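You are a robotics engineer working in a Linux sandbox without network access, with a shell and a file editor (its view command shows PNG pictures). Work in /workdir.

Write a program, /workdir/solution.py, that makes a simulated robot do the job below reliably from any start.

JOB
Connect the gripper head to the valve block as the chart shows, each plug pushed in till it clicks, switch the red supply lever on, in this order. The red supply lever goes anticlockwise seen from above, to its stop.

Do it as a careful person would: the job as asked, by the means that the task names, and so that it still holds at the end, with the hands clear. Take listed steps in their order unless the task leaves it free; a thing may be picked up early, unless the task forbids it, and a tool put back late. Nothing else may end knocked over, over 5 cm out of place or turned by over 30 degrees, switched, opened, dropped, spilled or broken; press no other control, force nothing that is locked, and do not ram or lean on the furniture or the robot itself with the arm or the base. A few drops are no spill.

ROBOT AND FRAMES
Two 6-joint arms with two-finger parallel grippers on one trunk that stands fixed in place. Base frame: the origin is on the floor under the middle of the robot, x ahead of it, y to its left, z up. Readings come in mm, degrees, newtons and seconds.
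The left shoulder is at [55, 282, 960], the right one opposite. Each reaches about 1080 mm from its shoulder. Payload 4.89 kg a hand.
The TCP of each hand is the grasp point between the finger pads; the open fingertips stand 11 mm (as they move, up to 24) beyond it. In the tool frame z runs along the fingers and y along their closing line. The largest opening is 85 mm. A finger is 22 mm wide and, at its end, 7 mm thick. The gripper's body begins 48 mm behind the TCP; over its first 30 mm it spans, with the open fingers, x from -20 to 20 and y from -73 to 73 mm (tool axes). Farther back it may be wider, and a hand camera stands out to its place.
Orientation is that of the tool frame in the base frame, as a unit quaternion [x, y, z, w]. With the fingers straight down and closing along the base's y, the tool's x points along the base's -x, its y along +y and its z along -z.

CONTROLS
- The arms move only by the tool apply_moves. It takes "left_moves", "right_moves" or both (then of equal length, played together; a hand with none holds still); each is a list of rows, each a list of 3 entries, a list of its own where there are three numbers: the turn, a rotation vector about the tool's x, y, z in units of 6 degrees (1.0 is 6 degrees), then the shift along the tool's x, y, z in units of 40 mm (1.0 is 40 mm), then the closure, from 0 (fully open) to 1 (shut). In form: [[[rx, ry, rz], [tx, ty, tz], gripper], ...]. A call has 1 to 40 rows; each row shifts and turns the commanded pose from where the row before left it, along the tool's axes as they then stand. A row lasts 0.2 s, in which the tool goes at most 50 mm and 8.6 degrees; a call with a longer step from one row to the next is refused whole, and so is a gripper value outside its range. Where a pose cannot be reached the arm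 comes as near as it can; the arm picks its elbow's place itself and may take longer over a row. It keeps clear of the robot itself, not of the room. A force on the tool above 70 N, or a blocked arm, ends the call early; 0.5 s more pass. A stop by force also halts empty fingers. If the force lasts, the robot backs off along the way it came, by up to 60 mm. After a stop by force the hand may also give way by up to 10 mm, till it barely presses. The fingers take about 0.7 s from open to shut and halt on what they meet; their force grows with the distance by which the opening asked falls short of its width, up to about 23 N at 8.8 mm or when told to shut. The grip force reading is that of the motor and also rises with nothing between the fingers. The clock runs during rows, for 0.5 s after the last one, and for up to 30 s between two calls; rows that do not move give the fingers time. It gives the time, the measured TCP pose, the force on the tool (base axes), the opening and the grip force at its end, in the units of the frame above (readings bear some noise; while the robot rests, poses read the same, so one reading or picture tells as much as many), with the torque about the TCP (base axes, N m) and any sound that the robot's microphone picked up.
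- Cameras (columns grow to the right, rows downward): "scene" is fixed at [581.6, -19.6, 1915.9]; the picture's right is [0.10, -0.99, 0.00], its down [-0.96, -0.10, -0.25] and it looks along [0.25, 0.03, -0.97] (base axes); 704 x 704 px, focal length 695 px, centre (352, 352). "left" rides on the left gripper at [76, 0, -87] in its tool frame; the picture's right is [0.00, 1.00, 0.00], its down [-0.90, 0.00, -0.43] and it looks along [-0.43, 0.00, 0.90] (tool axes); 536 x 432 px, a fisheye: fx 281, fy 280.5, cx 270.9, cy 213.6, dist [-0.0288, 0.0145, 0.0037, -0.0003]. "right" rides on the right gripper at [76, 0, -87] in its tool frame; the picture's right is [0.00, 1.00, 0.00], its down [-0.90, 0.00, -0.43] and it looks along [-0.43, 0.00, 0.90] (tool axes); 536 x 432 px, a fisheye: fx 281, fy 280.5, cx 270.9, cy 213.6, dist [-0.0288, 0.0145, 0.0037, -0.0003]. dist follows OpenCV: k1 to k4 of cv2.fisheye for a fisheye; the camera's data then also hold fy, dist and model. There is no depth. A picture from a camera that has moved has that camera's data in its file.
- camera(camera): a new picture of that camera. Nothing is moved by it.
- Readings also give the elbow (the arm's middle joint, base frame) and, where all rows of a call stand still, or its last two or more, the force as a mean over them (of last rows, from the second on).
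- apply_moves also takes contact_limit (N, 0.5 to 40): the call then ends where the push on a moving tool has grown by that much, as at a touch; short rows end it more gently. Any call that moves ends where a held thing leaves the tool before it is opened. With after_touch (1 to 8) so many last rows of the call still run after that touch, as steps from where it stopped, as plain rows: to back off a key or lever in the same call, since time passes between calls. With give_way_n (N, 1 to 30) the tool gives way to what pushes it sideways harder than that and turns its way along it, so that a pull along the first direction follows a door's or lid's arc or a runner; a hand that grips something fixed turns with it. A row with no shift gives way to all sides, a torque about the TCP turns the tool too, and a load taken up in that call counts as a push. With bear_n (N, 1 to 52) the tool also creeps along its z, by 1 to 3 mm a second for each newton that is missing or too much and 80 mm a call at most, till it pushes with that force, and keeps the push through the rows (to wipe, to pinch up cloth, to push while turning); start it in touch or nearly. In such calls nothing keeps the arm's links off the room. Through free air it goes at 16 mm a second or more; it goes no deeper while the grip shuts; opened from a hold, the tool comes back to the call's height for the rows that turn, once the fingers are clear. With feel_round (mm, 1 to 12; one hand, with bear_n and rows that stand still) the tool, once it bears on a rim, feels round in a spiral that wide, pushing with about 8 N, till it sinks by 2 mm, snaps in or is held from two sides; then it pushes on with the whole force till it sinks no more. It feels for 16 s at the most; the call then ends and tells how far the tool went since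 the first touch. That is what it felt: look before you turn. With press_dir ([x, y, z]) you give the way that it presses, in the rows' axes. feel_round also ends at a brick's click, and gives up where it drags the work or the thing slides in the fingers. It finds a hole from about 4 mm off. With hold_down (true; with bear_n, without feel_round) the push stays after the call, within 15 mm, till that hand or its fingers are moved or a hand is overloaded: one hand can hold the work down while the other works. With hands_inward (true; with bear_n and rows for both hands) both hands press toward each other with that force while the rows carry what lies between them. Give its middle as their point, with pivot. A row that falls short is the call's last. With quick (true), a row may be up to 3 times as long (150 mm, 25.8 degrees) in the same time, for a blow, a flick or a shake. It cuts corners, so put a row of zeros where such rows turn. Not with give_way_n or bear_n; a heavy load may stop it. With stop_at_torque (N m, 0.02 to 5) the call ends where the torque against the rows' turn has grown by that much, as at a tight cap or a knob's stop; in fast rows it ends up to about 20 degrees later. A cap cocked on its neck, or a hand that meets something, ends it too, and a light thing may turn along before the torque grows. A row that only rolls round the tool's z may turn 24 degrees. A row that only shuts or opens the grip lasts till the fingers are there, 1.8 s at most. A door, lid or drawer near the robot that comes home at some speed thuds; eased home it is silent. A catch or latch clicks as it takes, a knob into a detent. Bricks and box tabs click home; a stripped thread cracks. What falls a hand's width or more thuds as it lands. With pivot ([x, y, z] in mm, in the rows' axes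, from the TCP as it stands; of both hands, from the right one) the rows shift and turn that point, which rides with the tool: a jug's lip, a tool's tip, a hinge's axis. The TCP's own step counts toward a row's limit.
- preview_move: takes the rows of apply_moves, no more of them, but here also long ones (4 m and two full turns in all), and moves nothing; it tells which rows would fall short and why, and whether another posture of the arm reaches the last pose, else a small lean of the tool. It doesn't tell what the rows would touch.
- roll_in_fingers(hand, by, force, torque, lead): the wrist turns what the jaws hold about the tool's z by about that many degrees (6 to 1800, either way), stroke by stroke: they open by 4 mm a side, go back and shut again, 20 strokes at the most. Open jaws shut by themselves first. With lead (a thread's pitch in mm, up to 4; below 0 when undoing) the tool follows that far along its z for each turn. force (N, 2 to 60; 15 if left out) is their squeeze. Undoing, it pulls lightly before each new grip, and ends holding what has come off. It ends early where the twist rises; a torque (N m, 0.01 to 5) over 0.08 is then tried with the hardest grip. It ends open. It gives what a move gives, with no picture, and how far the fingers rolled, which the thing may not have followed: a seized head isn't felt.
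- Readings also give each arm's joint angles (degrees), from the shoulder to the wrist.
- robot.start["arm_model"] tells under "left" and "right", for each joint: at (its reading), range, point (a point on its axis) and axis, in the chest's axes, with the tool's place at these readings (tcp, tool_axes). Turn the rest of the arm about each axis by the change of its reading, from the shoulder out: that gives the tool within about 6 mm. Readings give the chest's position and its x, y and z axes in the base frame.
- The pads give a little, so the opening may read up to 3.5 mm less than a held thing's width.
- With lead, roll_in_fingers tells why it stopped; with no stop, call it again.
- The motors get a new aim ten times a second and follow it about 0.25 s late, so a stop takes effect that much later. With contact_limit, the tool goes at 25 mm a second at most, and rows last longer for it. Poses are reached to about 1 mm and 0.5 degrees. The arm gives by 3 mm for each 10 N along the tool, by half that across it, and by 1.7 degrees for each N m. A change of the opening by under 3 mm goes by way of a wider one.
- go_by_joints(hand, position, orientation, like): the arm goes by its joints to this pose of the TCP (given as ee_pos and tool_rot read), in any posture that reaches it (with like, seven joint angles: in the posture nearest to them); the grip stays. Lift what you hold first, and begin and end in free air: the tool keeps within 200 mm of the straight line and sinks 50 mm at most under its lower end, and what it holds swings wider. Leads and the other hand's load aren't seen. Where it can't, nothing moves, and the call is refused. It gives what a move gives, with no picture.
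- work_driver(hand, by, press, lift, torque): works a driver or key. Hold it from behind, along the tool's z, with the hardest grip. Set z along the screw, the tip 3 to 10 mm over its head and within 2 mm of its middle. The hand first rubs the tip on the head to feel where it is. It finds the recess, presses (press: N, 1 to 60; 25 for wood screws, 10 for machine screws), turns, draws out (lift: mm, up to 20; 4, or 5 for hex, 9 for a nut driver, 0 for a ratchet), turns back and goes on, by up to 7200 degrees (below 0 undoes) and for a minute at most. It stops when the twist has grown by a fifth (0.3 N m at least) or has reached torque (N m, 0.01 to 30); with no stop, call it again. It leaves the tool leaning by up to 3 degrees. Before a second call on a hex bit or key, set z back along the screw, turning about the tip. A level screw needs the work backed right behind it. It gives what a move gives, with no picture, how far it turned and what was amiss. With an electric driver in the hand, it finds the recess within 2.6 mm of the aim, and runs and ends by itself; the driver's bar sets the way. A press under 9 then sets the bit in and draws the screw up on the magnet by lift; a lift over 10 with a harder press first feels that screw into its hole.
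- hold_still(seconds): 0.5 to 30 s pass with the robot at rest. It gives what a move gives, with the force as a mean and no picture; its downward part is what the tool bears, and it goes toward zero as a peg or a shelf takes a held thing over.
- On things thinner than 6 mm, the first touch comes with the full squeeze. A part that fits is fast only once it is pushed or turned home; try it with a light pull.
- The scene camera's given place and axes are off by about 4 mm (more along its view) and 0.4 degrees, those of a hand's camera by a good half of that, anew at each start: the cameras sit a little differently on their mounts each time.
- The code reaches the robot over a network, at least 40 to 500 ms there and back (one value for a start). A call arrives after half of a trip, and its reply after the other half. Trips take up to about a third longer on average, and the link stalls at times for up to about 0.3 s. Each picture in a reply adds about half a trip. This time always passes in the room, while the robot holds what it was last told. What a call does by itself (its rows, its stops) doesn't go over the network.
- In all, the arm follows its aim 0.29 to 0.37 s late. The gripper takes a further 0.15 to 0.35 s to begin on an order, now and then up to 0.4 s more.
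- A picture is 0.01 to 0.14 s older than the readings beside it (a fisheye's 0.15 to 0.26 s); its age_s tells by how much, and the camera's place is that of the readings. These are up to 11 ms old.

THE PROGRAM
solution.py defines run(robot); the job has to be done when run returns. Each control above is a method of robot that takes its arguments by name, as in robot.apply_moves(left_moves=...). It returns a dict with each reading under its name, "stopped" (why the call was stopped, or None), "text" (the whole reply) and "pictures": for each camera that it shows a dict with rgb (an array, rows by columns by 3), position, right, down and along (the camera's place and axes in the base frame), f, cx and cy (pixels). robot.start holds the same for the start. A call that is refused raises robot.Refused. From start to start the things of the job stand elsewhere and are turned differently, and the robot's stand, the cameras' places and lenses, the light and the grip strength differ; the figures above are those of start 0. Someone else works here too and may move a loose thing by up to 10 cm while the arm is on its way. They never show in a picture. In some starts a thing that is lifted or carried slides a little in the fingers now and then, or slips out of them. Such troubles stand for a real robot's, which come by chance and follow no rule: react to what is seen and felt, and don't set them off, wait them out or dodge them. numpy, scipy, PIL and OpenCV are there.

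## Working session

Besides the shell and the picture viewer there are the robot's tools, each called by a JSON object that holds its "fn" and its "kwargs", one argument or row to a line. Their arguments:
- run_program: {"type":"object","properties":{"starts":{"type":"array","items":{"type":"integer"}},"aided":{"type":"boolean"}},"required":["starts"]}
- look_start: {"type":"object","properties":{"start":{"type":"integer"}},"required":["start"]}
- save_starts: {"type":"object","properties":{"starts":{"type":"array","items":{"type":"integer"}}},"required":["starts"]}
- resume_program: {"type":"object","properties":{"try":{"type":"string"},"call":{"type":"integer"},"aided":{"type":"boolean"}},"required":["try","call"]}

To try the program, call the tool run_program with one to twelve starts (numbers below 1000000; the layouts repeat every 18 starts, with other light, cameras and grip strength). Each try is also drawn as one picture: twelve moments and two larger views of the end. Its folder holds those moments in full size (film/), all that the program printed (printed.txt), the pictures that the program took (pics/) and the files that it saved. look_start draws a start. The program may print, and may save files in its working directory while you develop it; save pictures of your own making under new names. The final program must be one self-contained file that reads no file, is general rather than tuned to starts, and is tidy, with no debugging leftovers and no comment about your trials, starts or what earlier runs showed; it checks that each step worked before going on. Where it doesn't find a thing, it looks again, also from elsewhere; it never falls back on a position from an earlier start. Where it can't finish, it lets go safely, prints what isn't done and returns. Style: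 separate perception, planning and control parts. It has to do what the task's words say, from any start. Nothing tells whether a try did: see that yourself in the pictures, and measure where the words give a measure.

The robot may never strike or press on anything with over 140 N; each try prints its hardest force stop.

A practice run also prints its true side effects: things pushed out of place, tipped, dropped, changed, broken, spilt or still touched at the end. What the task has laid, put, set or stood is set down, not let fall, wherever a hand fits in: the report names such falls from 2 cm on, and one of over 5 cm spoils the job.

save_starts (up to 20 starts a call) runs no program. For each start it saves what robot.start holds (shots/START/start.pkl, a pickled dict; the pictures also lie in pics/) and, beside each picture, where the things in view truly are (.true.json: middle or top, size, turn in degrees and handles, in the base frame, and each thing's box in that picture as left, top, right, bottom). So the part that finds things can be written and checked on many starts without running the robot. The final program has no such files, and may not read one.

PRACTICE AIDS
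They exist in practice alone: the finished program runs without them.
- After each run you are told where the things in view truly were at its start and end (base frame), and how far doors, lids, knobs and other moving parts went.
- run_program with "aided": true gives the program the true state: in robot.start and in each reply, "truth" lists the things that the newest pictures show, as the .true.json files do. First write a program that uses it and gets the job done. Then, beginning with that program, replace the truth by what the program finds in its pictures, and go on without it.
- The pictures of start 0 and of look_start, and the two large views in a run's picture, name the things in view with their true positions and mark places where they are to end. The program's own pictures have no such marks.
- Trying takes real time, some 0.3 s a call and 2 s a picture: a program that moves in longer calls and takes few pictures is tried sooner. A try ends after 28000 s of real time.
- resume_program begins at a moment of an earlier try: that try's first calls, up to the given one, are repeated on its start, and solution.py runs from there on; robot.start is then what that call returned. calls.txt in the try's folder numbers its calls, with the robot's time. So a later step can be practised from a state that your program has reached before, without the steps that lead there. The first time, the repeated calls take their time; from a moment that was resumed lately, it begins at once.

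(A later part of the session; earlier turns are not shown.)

{"fn": "run_program", "kwargs": {
  "starts": [66,67,68,69,70,71,72,73,74,75,76,77]
}}

```text
start 66: the program ran to its end; ended at 844 s after 315 calls; force stops 0; side effects: none; picture: runs/027_start66/film.png
truly, at the start (base frame, mm): blue air line middle [782.0, 425.0, 726.0]; air coupling middle [924.0, 367.0, 737.0], turned -119.0 degrees; air coupling middle [847.0, 373.0, 737.0], turned -119.0 degrees; blue air line middle [926.0, 233.0, 737.0]; air coupling middle [1067.0, 237.0, 737.0], turned -75.0 degrees; air coupling middle [1007.0, 189.0, 737.0], turned -75.0 degrees; blue air line middle [791.0, 215.0, 733.0]; air coupling middle [937.0, 263.0, 737.0], turned -76.0 degrees; air coupling middle [877.0, 217.0, 737.0], turned -76.0 degrees; blue air line middle [808.0, -296.0, 733.0]; air coupling middle [892.0, -281.0, 737.0], turned -93.0 degrees; air coupling middle [960.0, -315.0, 737.0], turned -93.0 degrees; grey sensor lead middle [899.0, -314.0, 733.0]; sensor plug middle [985.0, -277.0, 737.0], turned -110.0 degrees; sensor plug middle [1040.0, -330.0, 737.0], turned -110.0 degrees; grey sensor lead middle [778.0, -458.0, 733.0]
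truly, at the end (base frame, mm): blue air line middle [771.0, 13.0, 757.0]; air coupling middle [852.0, 97.0, 775.0], turned -90.0 degrees; air coupling middle [852.0, -55.0, 775.0], turned -90.0 degrees; blue air line middle [771.0, -17.0, 762.0]; air coupling middle [851.0, 131.0, 775.0], turned -90.0 degrees; air coupling middle [852.0, -157.0, 775.0], turned 90.0 degrees; blue air line middle [769.0, 27.0, 763.0]; air coupling middle [852.0, 165.0, 775.0], turned -90.0 degrees; air coupling middle [852.0, -89.0, 775.0], turned -90.0 degrees; blue air line middle [774.0, -18.0, 761.0]; air coupling middle [852.0, 63.0, 775.0], turned 90.0 degrees; air coupling middle [852.0, -123.0, 775.0], turned -90.0 degrees; grey sensor lead middle [759.0, -105.0, 748.0]; sensor plug middle [852.0, 29.0, 774.0], turned -90.0 degrees; sensor plug middle [851.0, -225.0, 775.0], turned -90.0 degrees; grey sensor lead middle [765.0, -116.0, 752.0]
844.1 0   844 Done: all leads are connected and the supply is on.

start 67: the program ran to its end; ended at 814 s after 320 calls; force stops 0; side effects: none; picture: runs/027_start67/film.png
truly, at the start (base frame, mm): blue air line middle [740.0, 452.0, 733.0]; air coupling middle [893.0, 440.0, 737.0], turned -99.0 degrees; air coupling middle [819.0, 420.0, 737.0], turned -99.0 degrees; blue air line middle [862.0, 381.0, 737.0]; air coupling middle [1005.0, 396.0, 737.0], turned 110.0 degrees; air coupling middle [942.0, 342.0, 737.0], turned 62.0 degrees; blue air line middle [854.0, 334.0, 733.0]; air coupling middle [1000.0, 285.0, 737.0], turned -115.0 degrees; air coupling middle [923.0, 285.0, 737.0], turned -110.0 degrees; blue air line middle [856.0, -218.0, 735.0]; air coupling middle [946.0, -200.0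, 737.0], turned -116.0 degrees; air coupling middle [995.0, -259.0, 737.0], turned -116.0 degrees; grey sensor lead middle [709.0, -313.0, 733.0]; sensor plug middle [791.0, -291.0, 737.0], turned -88.0 degrees; sensor plug middle [862.0, -319.0, 737.0], turned -88.0 degrees; grey sensor lead middle [756.0, -408.0, 733.0]
truly, at the end (base frame, mm): blue air line middle [711.0, 41.0, 756.0]; air coupling middle [802.0, 147.0, 775.0], turned -90.0 degrees; air coupling middle [802.0, -5.0, 775.0], turned -90.0 degrees; blue air line middle [709.0, 3.0, 754.0]; air coupling middle [802.0, 113.0, 775.0], turned 90.0 degrees; air coupling middle [802.0, -73.0, 775.0], turned -89.0 degrees; blue air line middle [736.0, 28.0, 758.0]; air coupling middle [802.0, 181.0, 775.0], turned -89.0 degrees; air coupling middle [802.0, -107.0, 775.0], turned -90.0 degrees; blue air line middle [757.0, 98.0, 759.0]; air coupling middle [802.0, 215.0, 775.0], turned -90.0 degrees; air coupling middle [802.0, -39.0, 775.0], turned -90.0 degrees; grey sensor lead middle [708.0, -43.0, 749.0]; sensor plug middle [802.0, 79.0, 775.0], turned 93.0 degrees; sensor plug middle [802.0, -175.0, 775.0], turned -90.0 degrees; grey sensor lead middle [714.0, -70.0, 752.0]
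813.5 0   814 Done: all leads are connected and the supply is on.

start 68: the program ran to its end; ended at 869 s after 376 calls; force stops 0; side effects: none; picture: runs/027_start68/film.png
truly, at the start (base frame, mm): blue air line middle [798.0, 495.0, 733.0]; air coupling middle [947.0, 456.0, 737.0], turned -109.0 degrees; air coupling middle [871.0, 450.0, 737.0], turned -109.0 degrees; blue air line middle [904.0, 340.0, 733.0]; air coupling middle [1045.0, 352.0, 737.0], turned -69.0 degrees; air coupling middle [991.0, 313.0, 737.0], turned -66.0 degrees; blue air line middle [755.0, 358.0, 733.0]; air coupling middle [906.0, 333.0, 737.0], turned -104.0 degrees; air coupling middle [831.0, 320.0, 737.0], turned -104.0 degrees; blue air line middle [886.0, -209.0, 733.0]; air coupling middle [957.0, -175.0, 737.0], turned -59.0 degrees; air coupling middle [1033.0, -166.0, 737.0], turned -59.0 degrees; grey sensor lead middle [772.0, -273.0, 733.0]; sensor plug middle [849.0, -239.0, 737.0], turned -79.0 degrees; sensor plug middle [924.0, -255.0, 737.0], turned -79.0 degrees; grey sensor lead middle [873.0, -353.0, 733.0]
truly, at the end (base frame, mm): blue air line middle [766.0, 89.0, 757.0]; air coupling middle [852.0, -57.0, 775.0], turned -90.0 degrees; air coupling middle [851.0, 231.0, 775.0], turned 90.0 degrees; blue air line middle [797.0, 113.0, 765.0]; air coupling middle [852.0, 163.0, 775.0], turned -90.0 degrees; air coupling middle [851.0, -23.0, 775.0], turned -90.0 degrees; blue air line middle [763.0, 152.0, 760.0]; air coupling middle [852.0, 45.0, 775.0], turned -90.0 degrees; air coupling middle [852.0, 197.0, 775.0], turned -90.0 degrees; blue air line middle [770.0, 148.0, 767.0]; air coupling middle [852.0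, 265.0, 775.0], turned 91.0 degrees; air coupling middle [852.0, 11.0, 775.0], turned -90.0 degrees; grey sensor lead middle [757.0, 8.0, 755.0]; sensor plug middle [851.0, 129.0, 775.0], turned 92.0 degrees; sensor plug middle [852.0, -125.0, 775.0], turned -90.0 degrees; grey sensor lead middle [757.0, -19.0, 760.0]
869.1 0   869 Done: all leads are connected and the supply is on.

start 69: the program ran to its end; ended at 933 s after 348 calls; force stops 0; side effects: none; picture: runs/027_start69/film.png
truly, at the start (base frame, mm): blue air line middle [716.0, 415.0, 729.0]; air coupling middle [865.0, 377.0, 737.0], turned -111.0 degrees; air coupling middle [788.0, 372.0, 737.0], turned -111.0 degrees; blue air line middle [857.0, 230.0, 735.0]; air coupling middle [1004.0, 241.0, 737.0], turned -80.0 degrees; air coupling middle [940.0, 198.0, 737.0], turned -80.0 degrees; blue air line middle [688.0, 290.0, 733.0]; air coupling middle [822.0, 214.0, 737.0], turned -124.0 degrees; air coupling middle [746.0, 227.0, 737.0], turned -124.0 degrees; blue air line middle [870.0, -261.0, 735.0]; air coupling middle [949.0, -219.0, 737.0], turned -91.0 degrees; air coupling middle [1018.0, -251.0, 737.0], turned -91.0 degrees; grey sensor lead middle [869.0, -418.0, 736.0]; sensor plug middle [933.0, -358.0, 737.0], turned -76.0 degrees; sensor plug middle [1008.0, -372.0, 737.0], turned -76.0 degrees; grey sensor lead middle [797.0, -405.0, 733.0]
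truly, at the end (base frame, mm): blue air line middle [710.0, -51.0, 759.0]; air coupling middle [802.0, 63.0, 775.0], turned -90.0 degrees; air coupling middle [802.0, -123.0, 775.0], turned 90.0 degrees; blue air line middle [710.0, 46.0, 757.0]; air coupling middle [802.0, -55.0, 775.0], turned -90.0 degrees; air coupling middle [802.0, 97.0, 775.0], turned -90.0 degrees; blue air line middle [703.0, 26.0, 756.0]; air coupling middle [801.0, 165.0, 775.0], turned -90.0 degrees; air coupling middle [802.0, -89.0, 775.0], turned -90.0 degrees; blue air line middle [722.0, -20.0, 757.0]; air coupling middle [802.0, -157.0, 775.0], turned -90.0 degrees; air coupling middle [802.0, 131.0, 775.0], turned -90.0 degrees; grey sensor lead middle [703.0, -103.0, 755.0]; sensor plug middle [802.0, 29.0, 774.0], turned 93.0 degrees; sensor plug middle [802.0, -225.0, 775.0], turned -90.0 degrees; grey sensor lead middle [719.0, -113.0, 753.0]
932.6 0   933 Done: all leads are connected and the supply is on.

start 70: the program ran to its end; ended at 915 s after 380 calls; force stops 0; side effects: none; picture: runs/027_start70/film.png
truly, at the start (base frame, mm): blue air line middle [340.0, 144.0, 732.0]; air coupling middle [469.0, 228.0, 737.0], turned -62.0 degrees; air coupling middle [422.0, 168.0, 737.0], turned -62.0 degrees; blue air line middle [376.0, 71.0, 733.0]; air coupling middle [509.0, 149.0, 737.0], turned -64.0 degrees; air coupling middle [459.0, 91.0, 737.0], turned -64.0 degrees; blue air line middle [673.0, 88.0, 787.0]; air coupling middle [717.0, 190.0, 737.0], turned -14.0 degrees; air coupling middle [731.0, 114.0, 737.0], turned -14.0 degrees; blue air line middle [967.0, -345.0, 733.0]; air coupling middle [991.0, -271.0, 737.0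], turned -9.0 degrees; air coupling middle [1032.0, -207.0, 737.0], turned -9.0 degrees; grey sensor lead middle [962.0, -252.0, 733.0]; sensor plug middle [979.0, -169.0, 737.0], turned -24.0 degrees; sensor plug middle [1037.0, -118.0, 737.0], turned -24.0 degrees; grey sensor lead middle [955.0, -500.0, 733.0]
truly, at the end (base frame, mm): blue air line middle [680.0, -170.0, 758.0]; air coupling middle [663.0, -25.0, 775.0], turned -45.0 degrees; air coupling middle [795.0, -156.0, 775.0], turned 134.0 degrees; blue air line middle [652.0, -138.0, 756.0]; air coupling middle [616.0, 23.0, 775.0], turned -45.0 degrees; air coupling middle [819.0, -180.0, 775.0], turned 134.0 degrees; blue air line middle [612.0, -97.0, 763.0]; air coupling middle [747.0, -108.0, 775.0], turned -45.0 degrees; air coupling middle [640.0, -1.0, 775.0], turned -45.0 degrees; blue air line middle [620.0, -90.0, 761.0]; air coupling middle [592.0, 47.0, 774.0], turned 135.0 degrees; air coupling middle [771.0, -132.0, 775.0], turned -45.0 degrees; grey sensor lead middle [714.0, -225.0, 757.0]; sensor plug middle [843.0, -205.0, 774.0], turned 134.0 degrees; sensor plug middle [712.0, -73.0, 775.0], turned 135.0 degrees; grey sensor lead middle [728.0, -200.0, 758.0]
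914.7 0   915 Done: all leads are connected and the supply is on.

start 71: the program ran to its end; ended at 971 s after 419 calls; force stops 0; side effects: none; picture: runs/027_start71/film.png
truly, at the start (base frame, mm): blue air line middle [938.0, 134.0, 733.0]; air coupling middle [1087.0, 154.0, 737.0], turned -79.0 degrees; air coupling middle [1024.0, 110.0, 737.0], turned -79.0 degrees; blue air line middle [711.0, 192.0, 733.0]; air coupling middle [862.0, 222.0, 737.0], turned -83.0 degrees; air coupling middle [796.0, 183.0, 737.0], turned -83.0 degrees; blue air line middle [736.0, 8.0, 733.0]; air coupling middle [857.0, 103.0, 737.0], turned -57.0 degrees; air coupling middle [816.0, 39.0, 737.0], turned -57.0 degrees; blue air line middle [700.0, -367.0, 733.0]; air coupling middle [761.0, -308.0, 737.0], turned -59.0 degrees; air coupling middle [837.0, -299.0, 737.0], turned -59.0 degrees; grey sensor lead middle [925.0, -354.0, 735.0]; sensor plug middle [1005.0, -303.0, 737.0], turned -119.0 degrees; sensor plug middle [1051.0, -364.0, 737.0], turned -119.0 degrees; grey sensor lead middle [770.0, -523.0, 733.0]
truly, at the end (base frame, mm): blue air line middle [755.0, -56.0, 765.0]; air coupling middle [852.0, -189.0, 775.0], turned -90.0 degrees; air coupling middle [852.0, 65.0, 775.0], turned 90.0 degrees; blue air line middle [783.0, -122.0, 759.0]; air coupling middle [852.0, 31.0, 775.0], turned -89.0 degrees; air coupling middle [852.0, -257.0, 775.0], turned -90.0 degrees; blue air line middle [745.0, -104.0, 748.0]; air coupling middle [852.0, -3.0, 775.0], turned -90.0 degrees; air coupling middle [852.0, -155.0, 775.0], turned -90.0 degrees; blue air line middle [774.0, -146.0, 751.0]; air coupling middle [851.0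, -223.0, 775.0], turned -90.0 degrees; air coupling middle [852.0, -37.0, 775.0], turned -90.0 degrees; grey sensor lead middle [753.0, -221.0, 768.0]; sensor plug middle [852.0, -291.0, 775.0], turned -90.0 degrees; sensor plug middle [852.0, -105.0, 774.0], turned -90.0 degrees; grey sensor lead middle [756.0, -205.0, 758.0]
970.8 0   971 Done: all leads are connected and the supply is on.

start 72: the program ran to its end; ended at 947 s after 338 calls; force stops 0; side effects: none; picture: runs/027_start72/film.png
truly, at the start (base frame, mm): blue air line middle [668.0, 420.0, 728.0]; air coupling middle [812.0, 366.0, 737.0], turned -117.0 degrees; air coupling middle [735.0, 370.0, 737.0], turned -117.0 degrees; blue air line middle [843.0, 243.0, 733.0]; air coupling middle [996.0, 253.0, 737.0], turned -91.0 degrees; air coupling middle [926.0, 223.0, 737.0], turned -91.0 degrees; blue air line middle [680.0, 275.0, 734.0]; air coupling middle [817.0, 206.0, 737.0], turned -122.0 degrees; air coupling middle [741.0, 216.0, 737.0], turned -121.0 degrees; blue air line middle [869.0, -387.0, 733.0]; air coupling middle [934.0, -333.0, 737.0], turned -62.0 degrees; air coupling middle [1011.0, -328.0, 737.0], turned -62.0 degrees; grey sensor lead middle [912.0, -274.0, 733.0]; sensor plug middle [988.0, -221.0, 737.0], turned -115.0 degrees; sensor plug middle [1038.0, -279.0, 737.0], turned -115.0 degrees; grey sensor lead middle [686.0, -464.0, 733.0]
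truly, at the end (base frame, mm): blue air line middle [713.0, -14.0, 756.0]; air coupling middle [802.0, -123.0, 775.0], turned -90.0 degrees; air coupling middle [802.0, 63.0, 775.0], turned -90.0 degrees; blue air line middle [705.0, -4.0, 758.0]; air coupling middle [802.0, 97.0, 775.0], turned -90.0 degrees; air coupling middle [802.0, -55.0, 775.0], turned 90.0 degrees; blue air line middle [708.0, 43.0, 760.0]; air coupling middle [802.0, -89.0, 775.0], turned -90.0 degrees; air coupling middle [801.0, 165.0, 775.0], turned -89.0 degrees; blue air line middle [720.0, -17.0, 755.0]; air coupling middle [802.0, -157.0, 775.0], turned 90.0 degrees; air coupling middle [802.0, 131.0, 775.0], turned -90.0 degrees; grey sensor lead middle [700.0, -115.0, 756.0]; sensor plug middle [802.0, -5.0, 774.0], turned -90.0 degrees; sensor plug middle [802.0, -191.0, 775.0], turned -90.0 degrees; grey sensor lead middle [706.0, -84.0, 760.0]
946.9 0   947 Done: all leads are connected and the supply is on.

start 73: the program ran to its end; ended at 795 s after 319 calls; force stops 0; side effects: none; picture: runs/027_start73/film.png
truly, at the start (base frame, mm): blue air line middle [806.0, 286.0, 733.0]; air coupling middle [960.0, 275.0, 737.0], turned -99.0 degrees; air coupling middle [886.0, 255.0, 737.0], turned -99.0 degrees; blue air line middle [940.0, 140.0, 733.0]; air coupling middle [1065.0, 222.0, 737.0], turned -53.0 degrees; air coupling middle [1028.0, 155.0, 737.0], turned -53.0 degrees; blue air line middle [680.0, 116.0, 732.0]; air coupling middle [833.0, 109.0, 737.0], turned -97.0 degrees; air coupling middle [760.0, 87.0, 737.0], turned -97.0 degrees; blue air line middle [890.0, -405.0, 734.0]; air coupling middle [977.0, -392.0, 737.0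], turned -89.0 degrees; air coupling middle [1039.0, -407.0, 737.0], turned -84.0 degrees; grey sensor lead middle [907.0, -431.0, 739.0]; sensor plug middle [977.0, -465.0, 737.0], turned 75.0 degrees; sensor plug middle [1046.0, -499.0, 738.0], turned 59.0 degrees; grey sensor lead middle [785.0, -559.0, 733.0]
truly, at the end (base frame, mm): blue air line middle [758.0, -148.0, 760.0]; air coupling middle [852.0, -37.0, 775.0], turned -90.0 degrees; air coupling middle [852.0, -223.0, 775.0], turned 89.0 degrees; blue air line middle [754.0, -104.0, 760.0]; air coupling middle [852.0, -3.0, 775.0], turned -89.0 degrees; air coupling middle [852.0, -155.0, 775.0], turned 91.0 degrees; blue air line middle [768.0, -109.0, 753.0]; air coupling middle [852.0, -257.0, 775.0], turned 101.0 degrees; air coupling middle [852.0, 31.0, 775.0], turned -90.0 degrees; blue air line middle [773.0, -55.0, 762.0]; air coupling middle [852.0, 65.0, 775.0], turned -92.0 degrees; air coupling middle [852.0, -189.0, 775.0], turned 90.0 degrees; grey sensor lead middle [761.0, -181.0, 755.0]; sensor plug middle [852.0, -105.0, 774.0], turned 90.0 degrees; sensor plug middle [851.0, -291.0, 775.0], turned 90.0 degrees; grey sensor lead middle [758.0, -206.0, 757.0]
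794.9 0   795 Done: all leads are connected and the supply is on.

start 74: the program ran to its end; ended at 927 s after 358 calls; force stops 0; side effects: none; picture: runs/027_start74/film.png
truly, at the start (base frame, mm): blue air line middle [356.0, 141.0, 733.0]; air coupling middle [478.0, 234.0, 737.0], turned -57.0 degrees; air coupling middle [436.0, 170.0, 737.0], turned -57.0 degrees; blue air line middle [530.0, 184.0, 733.0]; air coupling middle [629.0, 302.0, 737.0], turned -45.0 degrees; air coupling middle [602.0, 231.0, 737.0], turned -45.0 degrees; blue air line middle [620.0, 136.0, 734.0]; air coupling middle [718.0, 229.0, 737.0], turned -30.0 degrees; air coupling middle [710.0, 153.0, 737.0], turned -30.0 degrees; blue air line middle [983.0, -242.0, 733.0]; air coupling middle [1003.0, -160.0, 737.0], turned -26.0 degrees; air coupling middle [1062.0, -110.0, 737.0], turned -26.0 degrees; grey sensor lead middle [889.0, -421.0, 733.0]; sensor plug middle [928.0, -345.0, 737.0], turned -40.0 degrees; sensor plug middle [996.0, -311.0, 737.0], turned -39.0 degrees; grey sensor lead middle [993.0, -441.0, 733.0]
truly, at the end (base frame, mm): blue air line middle [677.0, -170.0, 759.0]; air coupling middle [664.0, -25.0, 775.0], turned -45.0 degrees; air coupling middle [795.0, -156.0, 775.0], turned 135.0 degrees; blue air line middle [652.0, -134.0, 756.0]; air coupling middle [616.0, 23.0, 775.0], turned -45.0 degrees; air coupling middle [819.0, -180.0, 775.0], turned 134.0 degrees; blue air line middle [611.0, -87.0, 757.0]; air coupling middle [747.0, -109.0, 775.0], turned -45.0 degrees; air coupling middle [640.0, -1.0, 775.0], turned -45.0 degrees; blue air line middle [620.0, -86.0, 765.0]; air coupling middle [592.0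, 47.0, 775.0], turned -45.0 degrees; air coupling middle [771.0, -132.0, 775.0], turned 134.0 degrees; grey sensor lead middle [724.0, -215.0, 753.0]; sensor plug middle [843.0, -205.0, 774.0], turned 137.0 degrees; sensor plug middle [711.0, -74.0, 775.0], turned -45.0 degrees; grey sensor lead middle [719.0, -189.0, 759.0]
926.5 0   926 Done: all leads are connected and the supply is on.

start 75: the program ran to its end; ended at 953 s after 377 calls; force stops 0; side effects: none; picture: runs/027_start75/film.png
truly, at the start (base frame, mm): blue air line middle [781.0, 386.0, 733.0]; air coupling middle [935.0, 388.0, 737.0], turned -94.0 degrees; air coupling middle [863.0, 362.0, 737.0], turned -94.0 degrees; blue air line middle [925.0, 373.0, 734.0]; air coupling middle [1047.0, 290.0, 737.0], turned -118.0 degrees; air coupling middle [970.0, 296.0, 737.0], turned -118.0 degrees; blue air line middle [778.0, 256.0, 733.0]; air coupling middle [930.0, 229.0, 737.0], turned -105.0 degrees; air coupling middle [854.0, 217.0, 737.0], turned -105.0 degrees; blue air line middle [856.0, -322.0, 733.0]; air coupling middle [935.0, -291.0, 737.0], turned -81.0 degrees; air coupling middle [1009.0, -310.0, 737.0], turned -81.0 degrees; grey sensor lead middle [838.0, -406.0, 733.0]; sensor plug middle [911.0, -382.0, 737.0], turned -61.0 degrees; sensor plug middle [987.0, -375.0, 737.0], turned -61.0 degrees; grey sensor lead middle [772.0, -449.0, 733.0]
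truly, at the end (base frame, mm): blue air line middle [708.0, -49.0, 759.0]; air coupling middle [801.0, 63.0, 775.0], turned -90.0 degrees; air coupling middle [802.0, -123.0, 774.0], turned 89.0 degrees; blue air line middle [701.0, 32.0, 751.0]; air coupling middle [802.0, 165.0, 775.0], turned -90.0 degrees; air coupling middle [801.0, -89.0, 775.0], turned -90.0 degrees; blue air line middle [710.0, -11.0, 758.0]; air coupling middle [802.0, 97.0, 775.0], turned -90.0 degrees; air coupling middle [802.0, -55.0, 774.0], turned -91.0 degrees; blue air line middle [737.0, -7.0, 759.0]; air coupling middle [802.0, 131.0, 775.0], turned 92.0 degrees; air coupling middle [802.0, -157.0, 775.0], turned -91.0 degrees; grey sensor lead middle [708.0, -89.0, 749.0]; sensor plug middle [802.0, 29.0, 775.0], turned -90.0 degrees; sensor plug middle [801.0, -225.0, 775.0], turned -90.0 degrees; grey sensor lead middle [714.0, -118.0, 753.0]
953.2 1   953 Done: all leads are connected and the supply is on.

start 76: the program ran to its end; ended at 808 s after 335 calls; force stops 0; side effects: none; picture: runs/027_start76/film.png
truly, at the start (base frame, mm): blue air line middle [674.0, 371.0, 733.0]; air coupling middle [828.0, 376.0, 737.0], turned -93.0 degrees; air coupling middle [756.0, 348.0, 737.0], turned -93.0 degrees; blue air line middle [706.0, 283.0, 733.0]; air coupling middle [852.0, 330.0, 737.0], turned -77.0 degrees; air coupling middle [791.0, 284.0, 737.0], turned -77.0 degrees; blue air line middle [825.0, 352.0, 735.0]; air coupling middle [948.0, 272.0, 737.0], turned -116.0 degrees; air coupling middle [871.0, 275.0, 737.0], turned -116.0 degrees; blue air line middle [733.0, -331.0, 733.0]; air coupling middle [814.0, -304.0, 737.0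], turned -84.0 degrees; air coupling middle [887.0, -328.0, 737.0], turned -84.0 degrees; grey sensor lead middle [831.0, -270.0, 735.0]; sensor plug middle [909.0, -270.0, 737.0], turned -92.0 degrees; sensor plug middle [978.0, -305.0, 737.0], turned -92.0 degrees; grey sensor lead middle [847.0, -377.0, 733.0]
truly, at the end (base frame, mm): blue air line middle [705.0, -1.0, 758.0]; air coupling middle [802.0, 97.0, 775.0], turned -90.0 degrees; air coupling middle [802.0, -55.0, 775.0], turned 90.0 degrees; blue air line middle [708.0, -46.0, 758.0]; air coupling middle [802.0, 63.0, 775.0], turned -90.0 degrees; air coupling middle [802.0, -123.0, 775.0], turned 90.0 degrees; blue air line middle [748.0, 32.0, 761.0]; air coupling middle [802.0, -89.0, 775.0], turned -90.0 degrees; air coupling middle [802.0, 165.0, 775.0], turned -90.0 degrees; blue air line middle [736.0, -9.0, 760.0]; air coupling middle [802.0, 131.0, 775.0], turned 94.0 degrees; air coupling middle [802.0, -157.0, 775.0], turned -91.0 degrees; grey sensor lead middle [727.0, -89.0, 756.0]; sensor plug middle [802.0, 29.0, 775.0], turned -90.0 degrees; sensor plug middle [802.0, -225.0, 775.0], turned -90.0 degrees; grey sensor lead middle [696.0, -93.0, 764.0]
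807.6 0   808 Done: all leads are connected and the supply is on.

start 77: the program ran to its end; ended at 933 s after 387 calls; force stops 0; side effects: none; picture: runs/027_start77/film.png
truly, at the start (base frame, mm): blue air line middle [882.0, 161.0, 735.0]; air coupling middle [1004.0, 171.0, 737.0], turned -59.0 degrees; air coupling middle [960.0, 108.0, 737.0], turned -59.0 degrees; blue air line middle [850.0, 234.0, 733.0]; air coupling middle [1004.0, 244.0, 737.0], turned -91.0 degrees; air coupling middle [933.0, 214.0, 737.0], turned -91.0 degrees; blue air line middle [702.0, 168.0, 733.0]; air coupling middle [852.0, 201.0, 737.0], turned -82.0 degrees; air coupling middle [787.0, 160.0, 737.0], turned -82.0 degrees; blue air line middle [859.0, -410.0, 733.0]; air coupling middle [942.0, -393.0, 737.0], turned -91.0 degrees; air coupling middle [1012.0, -424.0, 737.0], turned -91.0 degrees; grey sensor lead middle [785.0, -483.0, 733.0]; sensor plug middle [871.0, -461.0, 737.0], turned -86.0 degrees; sensor plug middle [936.0, -487.0, 737.0], turned -88.0 degrees; grey sensor lead middle [742.0, -549.0, 742.0]
truly, at the end (base frame, mm): blue air line middle [712.0, -122.0, 759.0]; air coupling middle [802.0, -37.0, 775.0], turned -90.0 degrees; air coupling middle [802.0, -223.0, 775.0], turned -90.0 degrees; blue air line middle [732.0, -77.0, 755.0]; air coupling middle [802.0, 65.0, 775.0], turned -89.0 degrees; air coupling middle [802.0, -189.0, 775.0], turned -90.0 degrees; blue air line middle [704.0, -102.0, 768.0]; air coupling middle [802.0, -3.0, 775.0], turned -90.0 degrees; air coupling middle [802.0, -155.0, 776.0], turned 93.0 degrees; blue air line middle [717.0, -108.0, 748.0]; air coupling middle [802.0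, 31.0, 775.0], turned -90.0 degrees; air coupling middle [802.0, -257.0, 775.0], turned -90.0 degrees; grey sensor lead middle [733.0, -199.0, 761.0]; sensor plug middle [802.0, -71.0, 775.0], turned 92.0 degrees; sensor plug middle [801.0, -325.0, 775.0], turned -90.0 degrees; grey sensor lead middle [730.0, -182.0, 756.0]
933.0 1   933 Done: all leads are connected and the supply is on.
```

```bash
cd /workdir && cp -r src tmp/src_027 && tmp/sum.sh 027 | grep -E '^==|\*|NOSNAP' | grep -v "pinched\|ended early: \[" | cut -c1-200; for d in runs/027_*; do echo -n "$(grep -h "lever at" $d/log.txt | awk '{print $4}' | tr '\n' ' ')| "; done; echo; grep -h "   lever" runs/027_start66/log.txt runs/027_start70/log.txt; cat runs/027_start66/printed.txt | tail -5; python3 - <<'P'
import cv2,glob,numpy as np
ims=[]
for d in sorted(glob.glob('/workdir/runs/02[67]_*')):
    f=sorted(glob.glob(d+'/pics/*.png'))[-1]
    im=cv2.imread(f)[40:330,110:430]
    cv2.putText(im,d[-2:],(4,20),0,0.7,(0,255,255),2); ims.append(cv2.resize(im,(240,218),interpolation=cv2.INTER_AREA))
cv2.imwrite('/workdir/tmp/z.png',np.vstack([np.hstack(ims[i:i+6]) for i in range(0,24,6)]))
P
```

```text
== 027_start66
== 027_start67
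== 027_start68
  * 332 RETAKE 4
  * 347 pulled True -18.23751228997296 [-0.7 -0.1 -0.3] heard: snapheard: pop
== 027_start69
== 027_start70
  * 688 DRAG right [ -5.5 -272.2 7. ] yaw 18 tilt 10 cost 0.8 to [ -85. -372. 19.]
== 027_start71
  * 715 DRAG right [ -11.7 -252.9 7. ] yaw 118 tilt 20 cost 1.5 to [-141. -372. 19.]
== 027_start72
  * 680 DRAG right [ 32. -274.3 7. ] yaw 138 tilt 10 cost 0.7 to [-123. -372. 19.]
== 027_start73
611 Lxl (203,352) t40 c5.7 lay3@-105,330:-2,-2,60/1.1 G(6.8,-0.8,p7.7) [4.2 -0.3 0.] + P15.8/-10.9 NOSNAP
  * 661 seen [-0.8 -0.1 0. ] 15.841968436438165
  * 687 pressed 3 gap 1.0 depth 12.9 [-13.9 4.8 2.4] heard: snap
== 027_start74
  * 734 DRAG right [ -5.2 -283.8 7. ] yaw 15 tilt 10 cost 1.3 to [-141. -372. 19.]
== 027_start75
  * 158 Trouble: the plug has slipped out of the fingers
  * 898 pressed 1 gap 1.1 depth 12.0 [-16.4 1.6 2.8]
== 027_start76
== 027_start77
  * 840 Trouble: the plug has slipped out of the fingers
-91.5 0.5 | -88.5 0.0 | -88.0 -0.5 | -89.5 -1.0 | -89.0 -0.5 | -88.5 0.0 | -88.0 -1.0 | -89.0 0.0 | -88.0 0.5 | -90.5 0.5 | -88.0 -0.5 | -89.5 -1.0 | 
  830    lever [ 45.   25.3 125. ] [-2.7 -2.7  0.4] heard: snap
  834    lever [ 50.2  33.7 124.6] [ 0.  -1.8  0.9] heard: snapheard: click
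  903    lever [ 53.   27.1 123.5] [-2.8 -3.8  0. ] heard: snap
  906    lever [ 57.5  33.3 123.6] [-0.5 -0.9 -0.9] heard: snapheard: click
844.1 0   844 Done: all leads are connected and the supply is on.
```

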